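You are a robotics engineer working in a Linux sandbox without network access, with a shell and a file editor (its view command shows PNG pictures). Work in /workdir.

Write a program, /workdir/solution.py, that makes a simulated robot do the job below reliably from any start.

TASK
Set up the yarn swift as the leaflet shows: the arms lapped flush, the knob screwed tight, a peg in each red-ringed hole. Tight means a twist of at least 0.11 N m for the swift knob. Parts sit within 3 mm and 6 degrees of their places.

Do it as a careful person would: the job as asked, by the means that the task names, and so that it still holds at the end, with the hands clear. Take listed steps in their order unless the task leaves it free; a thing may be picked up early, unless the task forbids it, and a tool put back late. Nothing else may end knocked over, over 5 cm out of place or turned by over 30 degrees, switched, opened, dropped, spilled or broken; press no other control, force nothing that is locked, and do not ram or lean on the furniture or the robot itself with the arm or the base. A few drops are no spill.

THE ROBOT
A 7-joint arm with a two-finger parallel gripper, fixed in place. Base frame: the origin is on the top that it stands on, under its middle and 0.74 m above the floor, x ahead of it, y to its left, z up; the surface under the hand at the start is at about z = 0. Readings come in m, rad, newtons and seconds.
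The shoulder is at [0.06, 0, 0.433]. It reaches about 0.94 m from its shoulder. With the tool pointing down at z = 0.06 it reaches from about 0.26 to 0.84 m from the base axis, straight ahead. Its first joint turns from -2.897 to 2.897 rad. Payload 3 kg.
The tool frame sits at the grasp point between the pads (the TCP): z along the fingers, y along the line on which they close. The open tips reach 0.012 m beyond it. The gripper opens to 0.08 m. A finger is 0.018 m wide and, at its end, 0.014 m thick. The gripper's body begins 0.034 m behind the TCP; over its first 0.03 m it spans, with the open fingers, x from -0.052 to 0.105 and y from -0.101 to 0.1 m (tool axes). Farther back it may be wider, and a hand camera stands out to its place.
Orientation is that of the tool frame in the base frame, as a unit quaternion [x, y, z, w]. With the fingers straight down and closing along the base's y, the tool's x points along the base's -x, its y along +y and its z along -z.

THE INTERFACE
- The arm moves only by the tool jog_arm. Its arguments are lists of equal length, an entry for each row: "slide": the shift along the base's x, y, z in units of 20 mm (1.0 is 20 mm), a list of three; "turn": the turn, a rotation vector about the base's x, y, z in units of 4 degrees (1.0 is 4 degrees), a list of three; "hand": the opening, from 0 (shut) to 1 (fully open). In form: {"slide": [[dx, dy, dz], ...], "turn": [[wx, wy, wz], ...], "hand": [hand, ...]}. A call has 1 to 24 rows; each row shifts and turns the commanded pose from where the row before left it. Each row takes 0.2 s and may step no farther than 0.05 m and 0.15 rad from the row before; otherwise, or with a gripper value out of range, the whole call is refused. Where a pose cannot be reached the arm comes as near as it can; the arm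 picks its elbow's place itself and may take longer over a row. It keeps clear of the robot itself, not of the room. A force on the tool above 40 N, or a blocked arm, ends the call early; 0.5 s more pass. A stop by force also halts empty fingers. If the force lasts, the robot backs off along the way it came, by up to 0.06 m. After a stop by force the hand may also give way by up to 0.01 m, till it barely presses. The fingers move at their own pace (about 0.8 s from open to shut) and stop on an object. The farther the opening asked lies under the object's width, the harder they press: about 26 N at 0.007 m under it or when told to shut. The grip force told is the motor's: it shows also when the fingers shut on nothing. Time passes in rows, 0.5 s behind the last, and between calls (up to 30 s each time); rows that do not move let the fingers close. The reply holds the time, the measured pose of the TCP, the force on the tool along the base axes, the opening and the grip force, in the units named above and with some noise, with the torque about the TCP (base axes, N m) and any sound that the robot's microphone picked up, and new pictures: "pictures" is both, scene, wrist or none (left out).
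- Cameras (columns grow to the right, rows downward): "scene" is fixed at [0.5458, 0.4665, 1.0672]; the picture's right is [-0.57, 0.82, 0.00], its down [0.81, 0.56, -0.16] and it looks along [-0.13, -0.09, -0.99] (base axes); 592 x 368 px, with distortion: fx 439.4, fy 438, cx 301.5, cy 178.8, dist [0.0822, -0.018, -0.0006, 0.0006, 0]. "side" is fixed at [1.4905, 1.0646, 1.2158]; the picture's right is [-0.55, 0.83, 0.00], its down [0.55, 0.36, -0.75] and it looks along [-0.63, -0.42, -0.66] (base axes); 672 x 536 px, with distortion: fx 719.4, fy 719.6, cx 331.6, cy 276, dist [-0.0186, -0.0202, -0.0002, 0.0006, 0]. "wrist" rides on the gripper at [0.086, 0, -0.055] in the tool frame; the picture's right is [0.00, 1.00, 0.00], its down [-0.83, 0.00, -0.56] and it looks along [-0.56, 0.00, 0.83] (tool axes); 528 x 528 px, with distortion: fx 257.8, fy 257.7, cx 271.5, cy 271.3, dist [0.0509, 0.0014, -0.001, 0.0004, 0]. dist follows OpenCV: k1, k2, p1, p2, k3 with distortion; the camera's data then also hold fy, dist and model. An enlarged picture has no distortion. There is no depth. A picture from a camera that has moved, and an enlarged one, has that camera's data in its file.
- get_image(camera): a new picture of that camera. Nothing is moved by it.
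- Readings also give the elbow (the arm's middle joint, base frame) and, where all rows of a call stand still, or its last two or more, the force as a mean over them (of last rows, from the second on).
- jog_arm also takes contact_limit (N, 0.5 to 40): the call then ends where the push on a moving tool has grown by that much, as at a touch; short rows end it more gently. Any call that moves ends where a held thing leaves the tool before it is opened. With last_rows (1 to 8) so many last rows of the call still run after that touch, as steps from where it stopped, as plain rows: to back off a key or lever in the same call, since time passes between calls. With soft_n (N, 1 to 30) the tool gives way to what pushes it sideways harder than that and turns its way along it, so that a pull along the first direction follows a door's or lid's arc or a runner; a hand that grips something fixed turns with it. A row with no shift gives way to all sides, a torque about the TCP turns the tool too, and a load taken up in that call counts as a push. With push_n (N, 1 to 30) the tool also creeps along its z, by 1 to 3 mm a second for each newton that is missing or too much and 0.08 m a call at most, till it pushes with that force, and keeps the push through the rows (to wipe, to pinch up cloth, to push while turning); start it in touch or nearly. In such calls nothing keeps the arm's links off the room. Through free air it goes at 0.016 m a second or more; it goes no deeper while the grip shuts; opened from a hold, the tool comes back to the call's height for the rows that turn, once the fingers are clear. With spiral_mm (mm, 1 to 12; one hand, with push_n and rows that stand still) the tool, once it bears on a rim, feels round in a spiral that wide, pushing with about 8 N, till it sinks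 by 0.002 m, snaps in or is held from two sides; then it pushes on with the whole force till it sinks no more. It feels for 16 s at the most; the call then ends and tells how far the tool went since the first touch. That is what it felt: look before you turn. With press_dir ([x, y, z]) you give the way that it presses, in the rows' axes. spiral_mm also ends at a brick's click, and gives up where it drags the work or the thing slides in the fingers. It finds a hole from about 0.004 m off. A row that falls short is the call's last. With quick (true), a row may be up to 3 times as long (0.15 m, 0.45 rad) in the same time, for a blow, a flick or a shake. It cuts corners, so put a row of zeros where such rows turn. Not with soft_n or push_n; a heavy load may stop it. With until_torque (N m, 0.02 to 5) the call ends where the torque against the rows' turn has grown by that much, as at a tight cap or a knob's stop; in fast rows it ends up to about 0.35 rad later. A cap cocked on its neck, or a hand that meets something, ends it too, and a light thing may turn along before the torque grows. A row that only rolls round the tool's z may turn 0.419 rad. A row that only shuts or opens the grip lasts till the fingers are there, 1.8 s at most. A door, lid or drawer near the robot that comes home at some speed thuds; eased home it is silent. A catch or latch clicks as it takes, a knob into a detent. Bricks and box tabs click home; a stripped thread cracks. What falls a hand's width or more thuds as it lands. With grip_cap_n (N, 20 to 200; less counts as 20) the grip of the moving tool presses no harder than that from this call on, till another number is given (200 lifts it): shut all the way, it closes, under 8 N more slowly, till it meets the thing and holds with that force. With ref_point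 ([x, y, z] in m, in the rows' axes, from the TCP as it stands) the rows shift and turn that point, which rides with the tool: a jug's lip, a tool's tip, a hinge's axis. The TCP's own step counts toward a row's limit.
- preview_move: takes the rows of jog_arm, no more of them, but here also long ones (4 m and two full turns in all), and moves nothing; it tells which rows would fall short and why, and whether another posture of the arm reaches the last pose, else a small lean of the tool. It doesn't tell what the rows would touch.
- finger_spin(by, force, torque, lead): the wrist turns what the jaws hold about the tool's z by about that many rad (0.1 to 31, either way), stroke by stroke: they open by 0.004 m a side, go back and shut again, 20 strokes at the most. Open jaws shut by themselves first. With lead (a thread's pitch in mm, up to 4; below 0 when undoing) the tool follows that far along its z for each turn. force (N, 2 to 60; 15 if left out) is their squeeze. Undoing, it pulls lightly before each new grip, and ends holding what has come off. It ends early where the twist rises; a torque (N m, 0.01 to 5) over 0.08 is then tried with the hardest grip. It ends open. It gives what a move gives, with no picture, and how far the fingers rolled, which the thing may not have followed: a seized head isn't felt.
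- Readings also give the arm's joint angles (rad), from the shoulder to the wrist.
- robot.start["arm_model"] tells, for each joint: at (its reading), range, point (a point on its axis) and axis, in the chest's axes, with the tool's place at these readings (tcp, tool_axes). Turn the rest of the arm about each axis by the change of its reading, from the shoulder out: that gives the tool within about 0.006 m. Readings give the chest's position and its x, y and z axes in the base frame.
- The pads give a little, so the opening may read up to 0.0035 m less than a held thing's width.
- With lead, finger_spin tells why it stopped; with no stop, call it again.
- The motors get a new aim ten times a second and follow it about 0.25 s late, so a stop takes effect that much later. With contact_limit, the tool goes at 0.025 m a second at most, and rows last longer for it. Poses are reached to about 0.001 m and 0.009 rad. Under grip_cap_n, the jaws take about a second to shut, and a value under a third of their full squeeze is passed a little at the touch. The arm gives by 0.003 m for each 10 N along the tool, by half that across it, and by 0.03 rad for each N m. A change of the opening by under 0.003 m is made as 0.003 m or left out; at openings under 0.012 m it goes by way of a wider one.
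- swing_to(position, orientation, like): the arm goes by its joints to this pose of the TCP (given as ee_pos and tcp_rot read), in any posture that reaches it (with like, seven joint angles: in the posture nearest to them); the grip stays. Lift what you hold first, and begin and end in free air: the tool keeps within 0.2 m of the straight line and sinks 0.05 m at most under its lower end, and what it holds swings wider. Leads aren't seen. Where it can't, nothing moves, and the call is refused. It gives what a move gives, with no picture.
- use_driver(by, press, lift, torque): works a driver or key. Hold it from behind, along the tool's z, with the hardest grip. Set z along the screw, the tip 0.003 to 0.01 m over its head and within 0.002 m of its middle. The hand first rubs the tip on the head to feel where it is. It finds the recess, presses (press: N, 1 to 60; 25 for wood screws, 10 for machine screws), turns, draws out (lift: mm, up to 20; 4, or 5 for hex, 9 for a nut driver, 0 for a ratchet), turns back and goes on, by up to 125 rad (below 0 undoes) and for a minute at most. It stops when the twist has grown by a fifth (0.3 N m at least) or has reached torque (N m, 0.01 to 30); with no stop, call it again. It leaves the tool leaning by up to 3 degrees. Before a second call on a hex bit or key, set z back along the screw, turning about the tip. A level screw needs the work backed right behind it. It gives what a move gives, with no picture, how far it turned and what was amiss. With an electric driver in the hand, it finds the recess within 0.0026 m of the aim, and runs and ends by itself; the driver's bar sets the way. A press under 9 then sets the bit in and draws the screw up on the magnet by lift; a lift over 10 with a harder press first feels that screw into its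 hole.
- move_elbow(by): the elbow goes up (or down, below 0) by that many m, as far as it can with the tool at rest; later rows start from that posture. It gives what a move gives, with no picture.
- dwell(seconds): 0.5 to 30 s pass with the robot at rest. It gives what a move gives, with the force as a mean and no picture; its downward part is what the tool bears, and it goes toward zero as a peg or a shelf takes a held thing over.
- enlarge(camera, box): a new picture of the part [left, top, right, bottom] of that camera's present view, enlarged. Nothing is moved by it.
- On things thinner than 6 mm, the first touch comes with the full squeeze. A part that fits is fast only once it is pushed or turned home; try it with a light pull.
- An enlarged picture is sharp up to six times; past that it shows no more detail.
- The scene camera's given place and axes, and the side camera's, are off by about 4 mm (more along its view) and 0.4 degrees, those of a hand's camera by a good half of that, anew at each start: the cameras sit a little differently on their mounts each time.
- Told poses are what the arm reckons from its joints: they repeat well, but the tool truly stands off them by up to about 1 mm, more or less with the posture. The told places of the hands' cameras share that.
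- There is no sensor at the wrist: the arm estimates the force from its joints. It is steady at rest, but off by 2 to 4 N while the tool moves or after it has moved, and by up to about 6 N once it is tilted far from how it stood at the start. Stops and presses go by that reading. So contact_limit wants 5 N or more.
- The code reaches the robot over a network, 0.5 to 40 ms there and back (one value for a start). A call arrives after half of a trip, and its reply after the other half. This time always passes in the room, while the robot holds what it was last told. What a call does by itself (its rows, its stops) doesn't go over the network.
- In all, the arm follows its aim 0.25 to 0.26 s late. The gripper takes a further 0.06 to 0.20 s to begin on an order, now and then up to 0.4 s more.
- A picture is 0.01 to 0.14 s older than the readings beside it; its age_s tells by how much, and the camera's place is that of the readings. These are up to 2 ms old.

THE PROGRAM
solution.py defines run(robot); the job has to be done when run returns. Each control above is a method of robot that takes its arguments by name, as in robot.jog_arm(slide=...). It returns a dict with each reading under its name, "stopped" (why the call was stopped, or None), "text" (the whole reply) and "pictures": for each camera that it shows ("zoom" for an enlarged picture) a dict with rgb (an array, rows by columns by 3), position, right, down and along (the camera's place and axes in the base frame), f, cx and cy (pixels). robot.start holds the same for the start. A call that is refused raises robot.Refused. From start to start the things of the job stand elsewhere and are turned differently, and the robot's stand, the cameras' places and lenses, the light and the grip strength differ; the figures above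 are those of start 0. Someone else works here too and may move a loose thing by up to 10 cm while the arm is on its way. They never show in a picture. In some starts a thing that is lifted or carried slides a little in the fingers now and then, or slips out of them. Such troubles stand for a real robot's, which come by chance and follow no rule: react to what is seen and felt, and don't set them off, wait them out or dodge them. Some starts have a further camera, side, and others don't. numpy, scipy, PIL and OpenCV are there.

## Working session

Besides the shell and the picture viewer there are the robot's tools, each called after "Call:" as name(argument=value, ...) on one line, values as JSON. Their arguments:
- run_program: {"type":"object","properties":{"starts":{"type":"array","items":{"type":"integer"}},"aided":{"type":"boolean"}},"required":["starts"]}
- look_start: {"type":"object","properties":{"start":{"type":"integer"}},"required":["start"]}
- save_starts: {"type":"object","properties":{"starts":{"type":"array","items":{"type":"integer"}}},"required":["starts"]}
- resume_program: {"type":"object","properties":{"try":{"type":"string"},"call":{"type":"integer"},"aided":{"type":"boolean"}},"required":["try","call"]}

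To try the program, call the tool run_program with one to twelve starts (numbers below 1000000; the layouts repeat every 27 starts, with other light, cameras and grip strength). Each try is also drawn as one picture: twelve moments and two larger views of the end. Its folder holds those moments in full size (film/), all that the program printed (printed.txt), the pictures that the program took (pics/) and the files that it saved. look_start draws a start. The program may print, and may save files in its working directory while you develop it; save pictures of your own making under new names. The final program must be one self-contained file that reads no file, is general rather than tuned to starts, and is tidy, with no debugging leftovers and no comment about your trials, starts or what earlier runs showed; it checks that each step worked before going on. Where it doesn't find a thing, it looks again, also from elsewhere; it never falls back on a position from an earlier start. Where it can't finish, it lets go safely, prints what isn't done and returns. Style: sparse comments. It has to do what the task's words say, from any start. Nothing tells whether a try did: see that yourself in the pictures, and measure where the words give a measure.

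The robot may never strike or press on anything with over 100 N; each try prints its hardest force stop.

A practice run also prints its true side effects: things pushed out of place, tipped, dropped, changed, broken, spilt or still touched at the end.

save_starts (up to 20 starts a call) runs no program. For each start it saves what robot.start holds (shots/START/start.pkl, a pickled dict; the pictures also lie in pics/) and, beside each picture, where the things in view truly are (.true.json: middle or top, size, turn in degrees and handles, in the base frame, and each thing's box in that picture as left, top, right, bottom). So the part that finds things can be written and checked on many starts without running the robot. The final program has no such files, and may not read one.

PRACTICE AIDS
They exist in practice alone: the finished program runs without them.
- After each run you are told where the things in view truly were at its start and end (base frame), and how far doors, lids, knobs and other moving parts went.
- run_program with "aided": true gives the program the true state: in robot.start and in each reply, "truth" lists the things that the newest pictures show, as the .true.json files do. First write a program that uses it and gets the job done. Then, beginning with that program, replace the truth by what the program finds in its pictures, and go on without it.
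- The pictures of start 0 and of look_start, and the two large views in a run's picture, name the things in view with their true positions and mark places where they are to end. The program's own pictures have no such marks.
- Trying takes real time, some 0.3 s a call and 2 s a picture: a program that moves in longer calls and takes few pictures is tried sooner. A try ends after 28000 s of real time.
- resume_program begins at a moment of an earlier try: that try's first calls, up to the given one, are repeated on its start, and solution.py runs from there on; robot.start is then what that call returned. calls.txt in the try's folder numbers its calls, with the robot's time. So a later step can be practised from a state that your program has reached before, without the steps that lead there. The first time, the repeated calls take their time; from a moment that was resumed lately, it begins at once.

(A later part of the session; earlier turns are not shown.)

View /workdir/runs/056_start234/film.png

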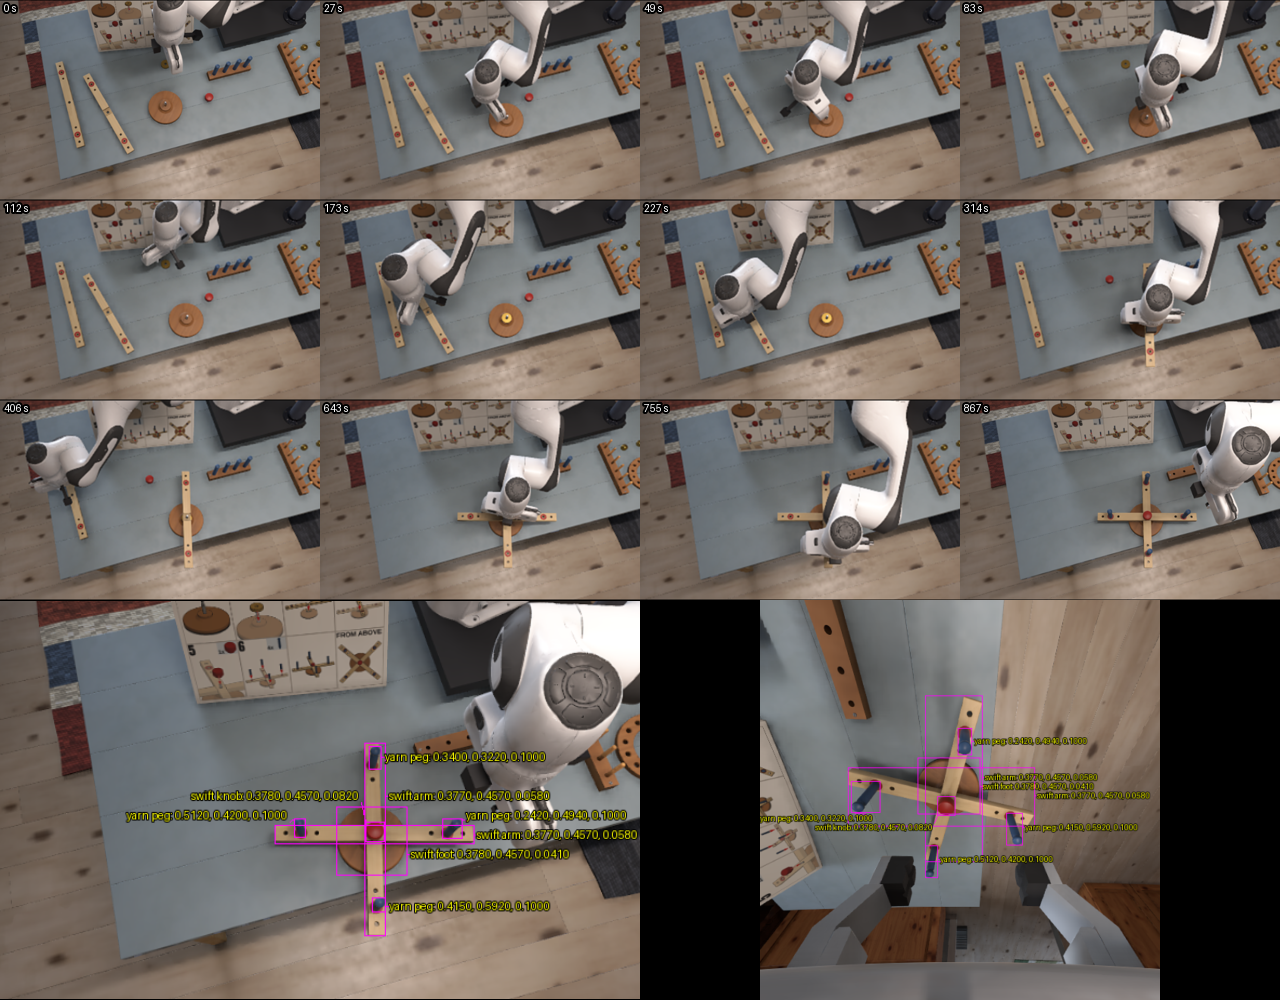

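View /workdir/runs/056_start226/film.png

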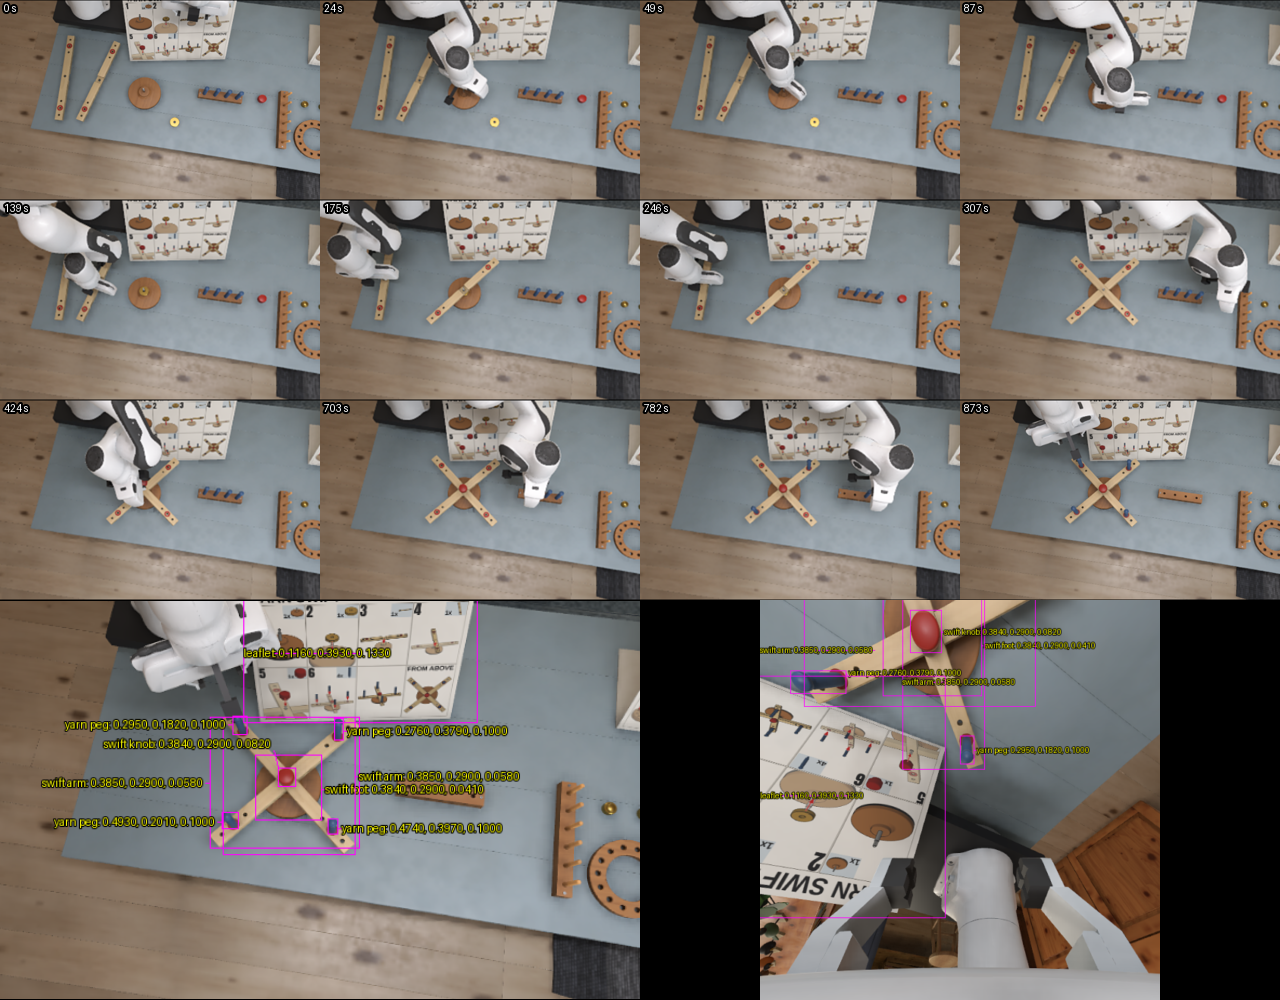

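Call:
run_program(starts=[236,237,238,239,240,241,242,243,244,245,246,247])

```text
start 236: the program ran to its end; ended at 661 s after 358 calls; force stops 0; side effects: none; picture: runs/057_start236/film.png
truly, at the start (base frame, m): swift foot middle [0.488, 0.227, 0.041], turned -176.0 degrees; thrust ring middle [0.497, 0.414, 0.005], turned -175.0 degrees; swift arm middle [0.298, 0.307, 0.009], turned 80.0 degrees; swift arm middle [0.316, -0.024, 0.009], turned -158.0 degrees; yarn peg middle [0.35, 0.543, 0.057], turned 90.0 degrees; yarn peg middle [0.35, 0.588, 0.057], turned 90.0 degrees; yarn peg middle [0.35, 0.633, 0.057], turned 90.0 degrees; yarn peg middle [0.35, 0.678, 0.057], turned 90.0 degrees; swift knob middle [0.473, 0.69, 0.014], turned -160.0 degrees
truly, at the end (base frame, m): swift foot middle [0.489, 0.226, 0.041], turned -176.0 degrees; thrust ring middle [0.49, 0.226, 0.045], turned -175.0 degrees; swift arm middle [0.489, 0.226, 0.058], turned 157.0 degrees; swift arm middle [0.489, 0.226, 0.058], turned -113.0 degrees; yarn peg middle [0.618, 0.171, 0.1], turned 156.0 degrees; yarn peg middle [0.36, 0.28, 0.1], turned 157.0 degrees; yarn peg middle [0.544, 0.355, 0.1], turned 68.0 degrees; yarn peg middle [0.434, 0.097, 0.1], turned 86.0 degrees; swift knob middle [0.489, 0.226, 0.082], turned 178.0 degrees

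start 237: the program ran to its end; ended at 680 s after 371 calls; force stops 0; side effects: none; picture: runs/057_start237/film.png
truly, at the start (base frame, m): swift foot middle [0.469, -0.064, 0.041], turned -78.0 degrees; thrust ring middle [0.385, 0.188, 0.005], turned 23.0 degrees; swift arm middle [0.654, -0.189, 0.009], turned 33.0 degrees; swift arm middle [0.747, -0.37, 0.009], turned -141.0 degrees; yarn peg middle [0.359, 0.065, 0.057], turned 135.0 degrees; yarn peg middle [0.327, 0.097, 0.057], turned 135.0 degrees; yarn peg middle [0.295, 0.129, 0.057], turned 135.0 degrees; yarn peg middle [0.263, 0.161, 0.057], turned 135.0 degrees; swift knob middle [0.273, -0.031, 0.014], turned -99.0 degrees; leaflet middle [0.357, -0.354, 0.133], turned 128.0 degrees; potted geranium middle [-0.042, -0.453, 0.11], turned 45.0 degrees
truly, at the end (base frame, m): swift foot middle [0.469, -0.063, 0.041], turned -79.0 degrees; thrust ring middle [0.469, -0.064, 0.045], turned -17.0 degrees; swift arm middle [0.468, -0.063, 0.058], turned 22.0 degrees; swift arm middle [0.468, -0.063, 0.058], turned -68.0 degrees; yarn peg middle [0.338, -0.117, 0.1], turned 167.0 degrees; yarn peg middle [0.598, -0.01, 0.1], turned -172.0 degrees; yarn peg middle [0.522, -0.193, 0.1], turned 97.0 degrees; yarn peg middle [0.415, 0.066, 0.1], turned 67.0 degrees; swift knob middle [0.469, -0.063, 0.082], turned -97.0 degrees

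start 238: the program ran to its end; ended at 654 s after 346 calls; force stops 0; side effects: none; picture: runs/057_start238/film.png
truly, at the start (base frame, m): swift foot middle [0.333, 0.249, 0.041], turned 135.0 degrees; thrust ring middle [0.502, 0.28, 0.005], turned 70.0 degrees; swift arm middle [0.652, 0.311, 0.009], turned -112.0 degrees; swift arm middle [0.787, 0.279, 0.009], turned -89.0 degrees; yarn peg middle [0.207, 0.3, 0.057], turned -180.0 degrees; yarn peg middle [0.162, 0.3, 0.057], turned -180.0 degrees; yarn peg middle [0.117, 0.3, 0.057], turned -180.0 degrees; yarn peg middle [0.072, 0.3, 0.057], turned -180.0 degrees; swift knob middle [0.383, 0.4, 0.014], turned -58.0 degrees; leaflet middle [0.44, -0.019, 0.133], turned -180.0 degrees
truly, at the end (base frame, m): swift foot middle [0.332, 0.248, 0.041], turned 130.0 degrees; thrust ring middle [0.332, 0.249, 0.045], turned 64.0 degrees; swift arm middle [0.331, 0.248, 0.058], turned -137.0 degrees; swift arm middle [0.331, 0.248, 0.058], turned -47.0 degrees; yarn peg middle [0.228, 0.153, 0.1], turned -150.0 degrees; yarn peg middle [0.434, 0.343, 0.1], turned -167.0 degrees; yarn peg middle [0.426, 0.145, 0.1], turned 92.0 degrees; yarn peg middle [0.236, 0.351, 0.1], turned -118.0 degrees; swift knob middle [0.332, 0.248, 0.082], turned -68.0 degrees

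start 239: the program ran to its end; ended at 658 s after 363 calls; force stops 0; side effects: none; picture: runs/057_start239/film.png
truly, at the start (base frame, m): swift foot middle [0.234, 0.457, 0.041], turned 90.0 degrees; thrust ring middle [0.382, 0.328, 0.005], turned -92.0 degrees; swift arm middle [0.3, 0.184, 0.009], turned -162.0 degrees; swift arm middle [0.334, -0.02, 0.009], turned 174.0 degrees; yarn peg middle [0.3, 0.593, 0.057], turned 90.0 degrees; yarn peg middle [0.3, 0.638, 0.057], turned 90.0 degrees; yarn peg middle [0.3, 0.683, 0.057], turned 90.0 degrees; yarn peg middle [0.3, 0.728, 0.057], turned 90.0 degrees; swift knob middle [0.488, 0.718, 0.014], turned -78.0 degrees; leaflet middle [-0.033, 0.434, 0.133], turned 91.0 degrees
truly, at the end (base frame, m): swift foot middle [0.234, 0.457, 0.041], turned 89.0 degrees; thrust ring middle [0.233, 0.457, 0.045], turned -103.0 degrees; swift arm middle [0.234, 0.456, 0.058], turned 37.0 degrees; swift arm middle [0.234, 0.456, 0.058], turned -53.0 degrees; yarn peg middle [0.149, 0.568, 0.1], turned 116.0 degrees; yarn peg middle [0.318, 0.345, 0.1], turned 138.0 degrees; yarn peg middle [0.346, 0.541, 0.1], turned 37.0 degrees; yarn peg middle [0.122, 0.372, 0.1], turned 38.0 degrees; swift knob middle [0.234, 0.457, 0.082], turned -110.0 degrees; leaflet middle [-0.033, 0.434, 0.133], turned 91.0 degrees

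start 240: the program ran to its end; ended at 664 s after 363 calls; force stops 0; side effects: none; picture: runs/057_start240/film.png
truly, at the start (base frame, m): swift foot middle [0.279, -0.339, 0.041], turned 37.0 degrees; thrust ring middle [0.652, -0.427, 0.005], turned 91.0 degrees; swift arm middle [0.109, -0.31, 0.009], turned -96.0 degrees; swift arm middle [-0.01, -0.342, 0.009], turned 101.0 degrees; yarn peg middle [0.592, -0.3, 0.057], turned 0.0 degrees; yarn peg middle [0.637, -0.3, 0.057], turned 0.0 degrees; yarn peg middle [0.682, -0.3, 0.057], turned 0.0 degrees; yarn peg middle [0.727, -0.3, 0.057], turned 0.0 degrees; swift knob middle [0.724, -0.441, 0.014], turned -59.0 degrees; leaflet middle [0.384, -0.029, 0.133], turned 0.0 degrees
truly, at the end (base frame, m): swift foot middle [0.278, -0.339, 0.041], turned 36.0 degrees; thrust ring middle [0.278, -0.339, 0.045], turned 90.0 degrees; swift arm middle [0.278, -0.339, 0.058], turned -105.0 degrees; swift arm middle [0.278, -0.339, 0.058], turned 165.0 degrees; yarn peg middle [0.241, -0.475, 0.1], turned 75.0 degrees; yarn peg middle [0.314, -0.204, 0.1], turned 75.0 degrees; yarn peg middle [0.413, -0.376, 0.1], turned -16.0 degrees; yarn peg middle [0.143, -0.302, 0.1], turned 3.0 degrees; swift knob middle [0.278, -0.339, 0.082], turned -45.0 degrees

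start 241: the program ran to its end; ended at 713 s after 369 calls; force stops 0; side effects: none; picture: runs/057_start241/film.png
truly, at the start (base frame, m): swift foot middle [0.414, -0.136, 0.041], turned 90.0 degrees; thrust ring middle [0.604, -0.005, 0.005], turned -81.0 degrees; swift arm middle [0.653, -0.276, 0.009], turned -113.0 degrees; swift arm middle [0.769, -0.375, 0.009], turned -127.0 degrees; yarn peg middle [0.324, 0.03, 0.057], turned 135.0 degrees; yarn peg middle [0.292, 0.062, 0.057], turned 135.0 degrees; yarn peg middle [0.26, 0.094, 0.057], turned 135.0 degrees; yarn peg middle [0.228, 0.125, 0.057], turned 135.0 degrees; swift knob middle [0.307, 0.257, 0.014], turned 62.0 degrees; leaflet middle [0.322, -0.443, 0.133], turned 131.0 degrees
truly, at the end (base frame, m): swift foot middle [0.414, -0.136, 0.041], turned 88.0 degrees; thrust ring middle [0.414, -0.136, 0.045], turned -82.0 degrees; swift arm middle [0.414, -0.136, 0.058], turned 179.0 degrees; swift arm middle [0.414, -0.136, 0.058], turned -91.0 degrees; yarn peg middle [0.274, -0.134, 0.1], turned 174.0 degrees; yarn peg middle [0.554, -0.137, 0.1], turned 174.0 degrees; yarn peg middle [0.412, -0.276, 0.1], turned 83.0 degrees; yarn peg middle [0.416, 0.004, 0.1], turned -156.0 degrees; swift knob middle [0.414, -0.136, 0.082], turned 60.0 degrees

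start 242: the program ran to its end; ended at 1786 s after 986 calls; force stops 0; side effects: none; picture: runs/057_start242/film.png
truly, at the start (base frame, m): swift foot middle [0.44, 0.355, 0.041], turned -153.0 degrees; thrust ring middle [0.573, 0.451, 0.005], turned 5.0 degrees; swift arm middle [0.377, 0.151, 0.009], turned 2.0 degrees; swift arm middle [0.32, 0.012, 0.009], turned 169.0 degrees; yarn peg middle [0.35, 0.543, 0.057], turned 90.0 degrees; yarn peg middle [0.35, 0.588, 0.057], turned 90.0 degrees; yarn peg middle [0.35, 0.633, 0.057], turned 90.0 degrees; yarn peg middle [0.35, 0.678, 0.057], turned 90.0 degrees; swift knob middle [0.471, 0.535, 0.014], turned 166.0 degrees
truly, at the end (base frame, m): swift foot middle [0.44, 0.355, 0.041], turned -157.0 degrees; thrust ring middle [0.44, 0.355, 0.045], turned 1.0 degrees; swift arm middle [0.44, 0.354, 0.058], turned -48.0 degrees; swift arm middle [0.44, 0.354, 0.058], turned -138.0 degrees; yarn peg middle [0.533, 0.25, 0.1], turned 133.0 degrees; yarn peg middle [0.347, 0.458, 0.1], turned 132.0 degrees; yarn peg middle [0.336, 0.261, 0.1], turned 90.0 degrees; yarn peg middle [0.544, 0.448, 0.1], turned 43.0 degrees; swift knob middle [0.44, 0.355, 0.082], turned -73.0 degrees; leaflet middle [0.137, 0.441, 0.133], turned 105.0 degrees

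start 243: the program ran to its end; ended at 707 s after 380 calls; force stops 0; side effects: none; picture: runs/057_start243/film.png
truly, at the start (base frame, m): swift foot middle [0.271, 0.42, 0.041], turned -177.0 degrees; thrust ring middle [0.298, 0.211, 0.005], turned 130.0 degrees; swift arm middle [0.558, 0.277, 0.009], turned 110.0 degrees; swift arm middle [0.714, 0.339, 0.009], turned -76.0 degrees; yarn peg middle [0.207, 0.3, 0.057], turned -180.0 degrees; yarn peg middle [0.162, 0.3, 0.057], turned -180.0 degrees; yarn peg middle [0.117, 0.3, 0.057], turned -180.0 degrees; yarn peg middle [0.072, 0.3, 0.057], turned -180.0 degrees; swift knob middle [0.075, 0.481, 0.014], turned 54.0 degrees; leaflet middle [0.459, -0.046, 0.133], turned -179.0 degrees
truly, at the end (base frame, m): swift foot middle [0.271, 0.42, 0.041], turned -177.0 degrees; thrust ring middle [0.271, 0.42, 0.045], turned 95.0 degrees; swift arm middle [0.271, 0.419, 0.058], turned 104.0 degrees; swift arm middle [0.271, 0.42, 0.058], turned -166.0 degrees; yarn peg middle [0.305, 0.283, 0.1], turned 90.0 degrees; yarn peg middle [0.236, 0.555, 0.1], turned -106.0 degrees; yarn peg middle [0.407, 0.454, 0.1], turned 153.0 degrees; yarn peg middle [0.135, 0.385, 0.1], turned 124.0 degrees; swift knob middle [0.271, 0.42, 0.082], turned 28.0 degrees; lantern cane middle [-0.12, 0.379, 0.047], turned -180.0 degrees; lantern cane middle [-0.12, 0.417, 0.047], turned -180.0 degrees; lantern cane middle [-0.12, 0.341, 0.047], turned -180.0 degrees; lantern cane middle [-0.12, 0.455, 0.047], turned -180.0 degrees; lantern cane middle [-0.12, 0.303, 0.047], turned -180.0 degrees
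Trying again: a part slipped out of the fingers

start 244: the program ran to its end; ended at 648 s after 345 calls; force stops 0; side effects: none; picture: runs/057_start244/film.png
truly, at the start (base frame, m): swift foot middle [0.563, 0.069, 0.041], turned -87.0 degrees; thrust ring middle [0.653, 0.329, 0.005], turned 136.0 degrees; swift arm middle [0.346, -0.088, 0.009], turned 123.0 degrees; swift arm middle [0.265, -0.192, 0.009], turned 147.0 degrees; yarn peg middle [0.631, 0.207, 0.057], turned 45.0 degrees; yarn peg middle [0.663, 0.239, 0.057], turned 45.0 degrees; yarn peg middle [0.695, 0.271, 0.057], turned 45.0 degrees; yarn peg middle [0.726, 0.303, 0.057], turned 45.0 degrees; swift knob middle [0.717, 0.17, 0.014], turned 177.0 degrees; leaflet middle [0.294, 0.321, 0.133], turned 46.0 degrees
truly, at the end (base frame, m): swift foot middle [0.562, 0.069, 0.041], turned -92.0 degrees; thrust ring middle [0.562, 0.068, 0.045], turned 132.0 degrees; swift arm middle [0.562, 0.069, 0.058], turned 170.0 degrees; swift arm middle [0.562, 0.069, 0.058], turned 81.0 degrees; yarn peg middle [0.539, -0.069, 0.1], turned -45.0 degrees; yarn peg middle [0.584, 0.207, 0.1], turned 46.0 degrees; yarn peg middle [0.424, 0.093, 0.1], turned -5.0 degrees; yarn peg middle [0.7, 0.045, 0.1], turned -4.0 degrees; swift knob middle [0.562, 0.069, 0.082], turned 175.0 degrees

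start 245: the program ran to its end; ended at 801 s after 439 calls; force stops 0; side effects: none; picture: runs/057_start245/film.png
truly, at the start (base frame, m): swift foot middle [0.645, 0.045, 0.041], turned 77.0 degrees; thrust ring middle [0.469, -0.149, 0.005], turned 157.0 degrees; swift arm middle [0.691, -0.206, 0.009], turned 28.0 degrees; swift arm middle [0.778, -0.385, 0.009], turned -114.0 degrees; yarn peg middle [0.43, 0.065, 0.057], turned 135.0 degrees; yarn peg middle [0.398, 0.097, 0.057], turned 135.0 degrees; yarn peg middle [0.366, 0.129, 0.057], turned 135.0 degrees; yarn peg middle [0.334, 0.161, 0.057], turned 135.0 degrees; swift knob middle [0.492, -0.037, 0.014], turned -125.0 degrees; leaflet middle [0.364, -0.328, 0.133], turned 137.0 degrees
truly, at the end (base frame, m): swift foot middle [0.645, 0.045, 0.041], turned 77.0 degrees; thrust ring middle [0.644, 0.045, 0.045], turned -174.0 degrees; swift arm middle [0.645, 0.044, 0.058], turned 61.0 degrees; swift arm middle [0.645, 0.044, 0.058], turned -29.0 degrees; yarn peg middle [0.578, -0.079, 0.1], turned 77.0 degrees; yarn peg middle [0.713, 0.167, 0.1], turned 65.0 degrees; yarn peg middle [0.768, -0.023, 0.1], turned 156.0 degrees; yarn peg middle [0.522, 0.112, 0.1], turned 136.0 degrees; swift knob middle [0.645, 0.045, 0.082], turned -135.0 degrees
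Trying again: a part slipped out of the fingers

start 246: the program ran to its end; ended at 770 s after 425 calls; force stops 0; side effects: none; picture: runs/057_start246/film.png
truly, at the start (base frame, m): swift foot middle [0.484, 0.024, 0.041], turned 153.0 degrees; thrust ring middle [0.696, 0.033, 0.005], turned -50.0 degrees; swift arm middle [0.36, -0.183, 0.009], turned -31.0 degrees; swift arm middle [0.225, -0.25, 0.009], turned 140.0 degrees; yarn peg middle [0.631, 0.136, 0.057], turned 45.0 degrees; yarn peg middle [0.663, 0.168, 0.057], turned 45.0 degrees; yarn peg middle [0.695, 0.2, 0.057], turned 45.0 degrees; yarn peg middle [0.726, 0.232, 0.057], turned 45.0 degrees; swift knob middle [0.689, -0.063, 0.014], turned 159.0 degrees
truly, at the end (base frame, m): swift foot middle [0.484, 0.024, 0.041], turned 153.0 degrees; thrust ring middle [0.484, 0.024, 0.045], turned -55.0 degrees; swift arm middle [0.484, 0.024, 0.058], turned 7.0 degrees; swift arm middle [0.484, 0.024, 0.058], turned 97.0 degrees; yarn peg middle [0.345, 0.006, 0.1], turned -167.0 degrees; yarn peg middle [0.623, 0.041, 0.1], turned 2.0 degrees; yarn peg middle [0.466, 0.162, 0.1], turned 42.0 degrees; yarn peg middle [0.501, -0.115, 0.1], turned 102.0 degrees; swift knob middle [0.484, 0.024, 0.082], turned -180.0 degrees; leaflet middle [0.323, 0.266, 0.133], turned 56.0 degrees
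Trying again: a part slipped out of the fingers
Trying again: a part slipped out of the fingers

start 247: the program ran to its end; ended at 702 s after 374 calls; force stops 0; side effects: none; picture: runs/057_start247/film.png
truly, at the start (base frame, m): swift foot middle [0.359, 0.358, 0.041], turned -89.0 degrees; thrust ring middle [0.347, 0.195, 0.005], turned -3.0 degrees; swift arm middle [0.63, 0.323, 0.009], turned 63.0 degrees; swift arm middle [0.818, 0.332, 0.009], turned -83.0 degrees; yarn peg middle [0.207, 0.3, 0.057], turned -180.0 degrees; yarn peg middle [0.162, 0.3, 0.057], turned -180.0 degrees; yarn peg middle [0.117, 0.3, 0.057], turned -180.0 degrees; yarn peg middle [0.072, 0.3, 0.057], turned -180.0 degrees; swift knob middle [0.406, 0.501, 0.014], turned -88.0 degrees; lantern cane middle [-0.12, 0.379, 0.047], turned -180.0 degrees; lantern cane middle [-0.12, 0.341, 0.047], turned -180.0 degrees; lantern cane middle [-0.12, 0.417, 0.047], turned -180.0 degrees; lantern cane middle [-0.12, 0.303, 0.047], turned -180.0 degrees; lantern cane middle [-0.12, 0.455, 0.047], turned -180.0 degrees; lantern cane middle [-0.12, 0.265, 0.047], turned -180.0 degrees; knurled nut middle [-0.21, 0.28, 0.009], turned -180.0 degrees
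truly, at the end (base frame, m): swift foot middle [0.36, 0.357, 0.041], turned -91.0 degrees; thrust ring middle [0.36, 0.357, 0.045], turned 25.0 degrees; swift arm middle [0.36, 0.356, 0.058], turned 43.0 degrees; swift arm middle [0.36, 0.356, 0.058], turned -47.0 degrees; yarn peg middle [0.258, 0.26, 0.1], turned -135.0 degrees; yarn peg middle [0.462, 0.452, 0.1], turned -156.0 degrees; yarn peg middle [0.456, 0.254, 0.1], turned 90.0 degrees; yarn peg middle [0.263, 0.457, 0.1], turned -118.0 degrees; swift knob middle [0.36, 0.357, 0.082], turned -94.0 degrees
```

```bash
cd /workdir; md5sum solution.py; wc -l solution.py; ls runs/057_start242 | head -20; ls runs/057_start242/pics | wc -l; cat runs/057_start242/printed.txt | head; awk '{print $0}' runs/057_start242/calls.txt | cut -c1-160 | head -20
```

```text
149352452e7ab759d8f8883d2825d745  solution.py
1779 solution.py
calls.txt
film
film.png
pics
printed.txt
solution.py
354
1 1.8 s jog_arm
2 1.8 s get_image
3 3.2 s jog_arm
4 4.5 s swing_to
5 5.5 s swing_to
6 6.8 s swing_to
7 7.9 s jog_arm
8 7.9 s get_image
9 12.2 s jog_arm
10 13.4 s swing_to
11 14.8 s swing_to
12 16.1 s swing_to
13 18.2 s jog_arm
14 19.2 s dwell
15 19.2 s get_image
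16 22.2 s jog_arm
17 23.2 s dwell
18 23.2 s get_image
19 24.5 s jog_arm
20 26.0 s swing_to
```

View /workdir/runs/057_start242/film.png

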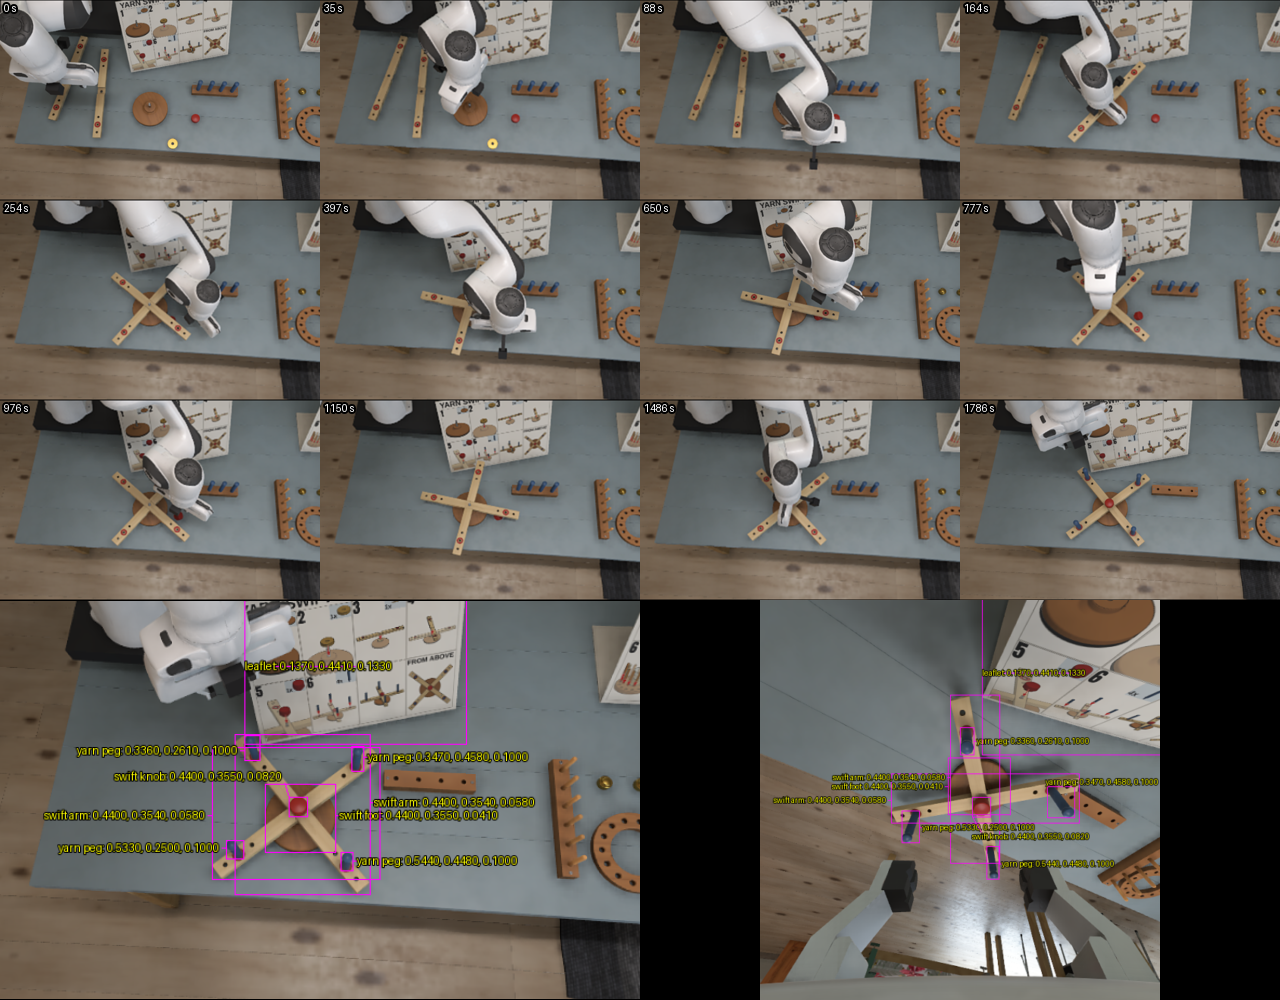

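```bash
cd /workdir/dev; cat rp.py | head -60; cat dbg.py | head -80; cat s.sh
```

```text
"""replay: rp.py RUN [call numbers to draw...] ; draws last fit made after each given call"""
import sys,pickle,glob,os,numpy as np,cv2,importlib
sys.path.insert(0,'/workdir/dev')
def readlog(run):
    f=open(glob.glob(f'/workdir/runs/{run}/log.pkl')[0],'rb'); L=[]
    while True:
        try: L.append(pickle.load(f))
        except Exception: return L
def dec(r): return dict(r,pictures={k:dict(v,rgb=cv2.imdecode(v['rgb'],1)) for k,v in r['pictures'].items()})
class End(BaseException): pass
class Replay:
    class Refused(Exception): pass
    def __init__(s,run,G,stop=None): s.L=readlog(run); s.start=dec(s.L[0][2]); s.n=0; s.t=0; s.truth={}; s.G=G; s.stop=stop
    def __getattr__(s,name):
        def call(**kw):
            s.n+=1
            if s.n>=len(s.L) or (s.stop and s.n>s.stop) or s.L[s.n][0]!=name: print('replay ends at',s.n,name); raise End()
            r=dec(s.L[s.n][2]); s.G['_note'](s,name,kw,r); return r
        return call
def load(run=None):
    import build
    src=open(glob.glob(f'/workdir/runs/{run}/solution.py')[0]).read() if run else build.src+open('/workdir/dev/dbg.py').read()
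    open('/tmp/sol_rp.py','w').write(src); G={}; exec(compile(src,'/tmp/sol_rp.py','exec'),G); return G
def draw(G,v,shape,frame,size=528,tag=''):
    sc=size/v.rgb.shape[0]
    im=cv2.resize(np.uint8(255*(v.rgb[:,:,::-1]/255)**.7*(0.7+0.3*v.seen[...,None])),None,fx=sc,fy=sc,interpolation=cv2.INTER_CUBIC)
    for c,P,n in v.outline(shape,frame):
        u=v.project(frame(P)); q,ok=v.edges(frame(P),n,c,.001)
        for a,b,o in zip(u,q,ok):
            good=o and np.linalg.norm(a-b)<max(1,.0003*v.zoom(frame(P)))
            cv2.circle(im,tuple(((a+.5)*sc*16-8).astype(int)),16,(0,255,0) if good else (0,0,255),-1,cv2.LINE_AA,4)
    cv2.putText(im,tag,(4,16),0,.5,(0,255,255),1); return im[:,:size] if im.shape[1]>=size else np.pad(im,((0,0),(0,size-im.shape[1]),(0,0)))
def grid(ims,out='/workdir/view/r.png',cols=3):
    ims=list(ims); cols=min(cols,len(ims))
    while len(ims)%cols: ims.append(ims[0]*0)
    cv2.imwrite(out,np.vstack([np.hstack(ims[k:k+cols]) for k in range(0,len(ims),cols)]))
if __name__=='__main__':
    run=sys.argv[1]; own=os.environ.get('OWN'); want=[int(a) for a in sys.argv[2:]]; G=load(run if own else None); R=Replay(run,G,max(want) if want else None); got={}
    def hook(views,shape,guess,r):
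        if R.n in want and (R.n not in got or r[1]>=got[R.n][0]): got[R.n]=(r[1],[draw(G,v,shape,r[0],int(os.environ.get('S',440)),f'#{R.n} q{r[1]:.2f}') for v in views])
    G['HOOK']=hook
    try: G['run'](R)
    except End: pass
    if got: grid([i for k in sorted(got) for i in got[k][1]],cols=4)


# ---- dev harness
import pickle as _pk, os as _os, time as _time, traceback as _tb, functools as _ft
np.set_printoptions(precision=4, suppress=True, linewidth=200)
class _Rec:
    def __init__(s, robot):
        s.r=robot; s.start=robot.start; s.Refused=robot.Refused; s.n=0; s.f=open('log.pkl','wb'); s.put('start',{},robot.start); s.truth={}; s.t=0
    def put(s,name,kw,r):
        r=dict(r); r['pictures']={k:dict(v,rgb=cv2.imencode('.png',v['rgb'])[1]) for k,v in (r.get('pictures') or {}).items()}
        _pk.dump((name,kw,r),s.f); s.f.flush()
    def __getattr__(s,name):
        def call(**kw):
            r=getattr(s.r,name)(**kw); s.n+=1; s.put(name,kw,r); _note(s,name,kw,r); return r
        return call
def _note(s,name,kw,r):
    s.t=r.get('t',s.t)
    for t in r.get('truth') or []:
        o=s.truth.get(t['name'])
        if o and t['centre'][2]<.045 and t['name'] in('thrust ring','swift knob','swift foot') and length(np.subtract(o[0]['centre'],t['centre']))>.003 and o[0]['centre'][2]<.045: print(f'   #{s.n} MOVED',t['name'],o[0]['centre'],t['centre'])
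    for n in set(t['name'] for t in r.get('truth') or []): s.truth[n]=[t for t in r['truth'] if t['name']==n]
    odd=[l for l in r['text'].split('\n') if 'reach' in l]
    if r.get('stopped') or odd or name=='finger_spin': print(f'   #{s.n} t{s.t} {name}',r.get('ee_pos'),'F',r.get('wrist_force'),'op',r.get('opening'),str(r.get('stopped'))[:90],[o[:120] for o in odd],r.get('fingers rolled',''),r.get('joint angles') if odd else '')
_R=[None]; _D=[0]
_print=print
def print(*a):
    if type(_R[0]).__name__=='Replay': _print(*a)
    else:
        with open('log.txt','a') as f: _print(*a,file=f)
def _fr(f): return f'{np.round(f.p*1000,1)} y{np.degrees(bearing(f.R[:,0])):.1f} t{np.round(np.degrees(f.R[:2,2]),1)}'
def _trace(cls,name,after=None):
    old=getattr(cls,name)
    @_ft.wraps(old)
    def new(self,*a,**k):
        args=[x for x in a if isinstance(x,(str,float,int))]
        if not after: print(' '*_D[0]+f'> {name}{args} #{_R[0].n} t{_R[0].t}')
        _D[0]+=1
        try: r=old(self,*a,**k)
        finally: _D[0]-=1
        if after: print(' '*_D[0]+f'{name}{args} #{_R[0].n} ->',r if isinstance(r,(bool,np.bool_,float)) else '',after(self,*a))
        return r
    setattr(cls,name,new)
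_fit=fit; _Q=[]; _F=[0]
def fit(views,shape,guess,*a,**k):
    r=_fit(views,shape,guess,*a,**k); _Q.append(round(float(r[1]),2))
    _F[0]=r[0]
    if 'HOOK' in globals(): HOOK(views,shape,guess,r)
    return r
def _q():
    q=list(_Q); _Q.clear(); return f'q{q}'
def _near(f,key):
    T=[t for n,l in _R[0].truth.items() if key.split()[-1] in n or key.split()[0] in n for t in l if 'lantern' not in n]
    if not T: return ''
    t=min(T,key=lambda t:length((np.array(t['centre'])-f.p)[:2])); return f" truth {t['centre']} y{t['yaw']} t{t['tilt']}"
def _at(s,n): return (_fr(s.at[n])+_near(s.at[n],n) if n in s.at else 'none')+' '+_q()
for _n in ('survey','calibrate','pick','drag','put_down','insert','find','find_swift','screw_on','release','spin_cross','wipe_off','overturn','inspect','prepare_cross','mount','stand_down'): _trace(Job,_n)
_trace(Job,'survey',lambda s:''.join(f'\n    {n} {_fr(f)}' for n,f in s.at.items())+f'\n    fixtures {[(len(c),np.round(c.mean(0),2)) for c,m in list(s.bench.fixtures.values())[2:]]} '+_q())
_trace(Job,'calibrate',lambda s:f'{s.hand.wrist_shift.p*1000} {Rotation.from_matrix(s.hand.wrist_shift.R).as_rotvec()} '+_at(s,'foot'))
_trace(Job,'plan_cross',lambda s:f'{np.degrees(s.angle):.0f}')
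_trace(Job,'locate',lambda s,n:_at(s,n)+f' pose {s.hand.pose} q3 {s.hand.state["joint angles"][2]}')
_trace(Job,'measure_held',lambda s:f'{np.round(s.held.p*1000,1)} up {np.round(np.degrees(s.held.R[:2,2]),1)} '+_q()+f' pose {s.hand.pose} q3 {s.hand.state["joint angles"][2]}')
_trace(Job,'measure_foot',lambda s:_at(s,'foot'))
_trace(Job,'measure_cross',lambda s,n,*a:_at(s,n))
_trace(Job,'leave',lambda s,*n:_q()+' fit '+_fr(_F[0]))
_trace(Job,'identify',lambda s,n,g:(_fr(s.at[n])+f' up {s.at[n].R[:,2]}'+_near(s.at[n],n) if n in s.at else 'none')+f' q{max(_Q)}'+_q()[:0])
_trace(Job,'take_bearings',lambda s:f'scene {s.hand.scene_shift*1000} rack '+_at(s,'rack'))
_plan=Job.plan
def _pl(s,b,n):
    t=_time.process_time(); r=_plan(s,b,n)
    if b is s.bench: print(' '*_D[0]+f'plan {n} {r[0]:.1f} {grasps(KINDS[n],b.at[n])[r[1]]} cpu {_time.process_time()-t:.1f}')
    return r
Job.plan=_pl
_work=Job.work
def _wk(s):
    try: _work(s)
    except Exception as e:
        print(_tb.format_exc()[-600:]); _print(repr(e)[:200])
        for c in ('wrist','scene'): _R[0].get_image(camera=c)
        raise
Job.work=_wk
python3 st.py $@ | sed 's/no-identify#[0-9]* /x/g; s/|peg [1-4]#[0-9]* /p/g; s/SLID#[0-9]*\[[^]]*\]/S/g; s/\[[0-9., -]*\]//g; s/inspect([a-z0-9 ]*)#[0-9]* //g; s/|ring#[0-9]*/R/g; s/|lower arm#[0-9]*/L/g; s/|upper arm#[0-9]*/U/g; s/|knob#[0-9]*/K/g; s/ t [0-9.]* cpu [0-9]*//; s/wipe_off(peg .)#[0-9]*/w/g' | cut -c1-500
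```

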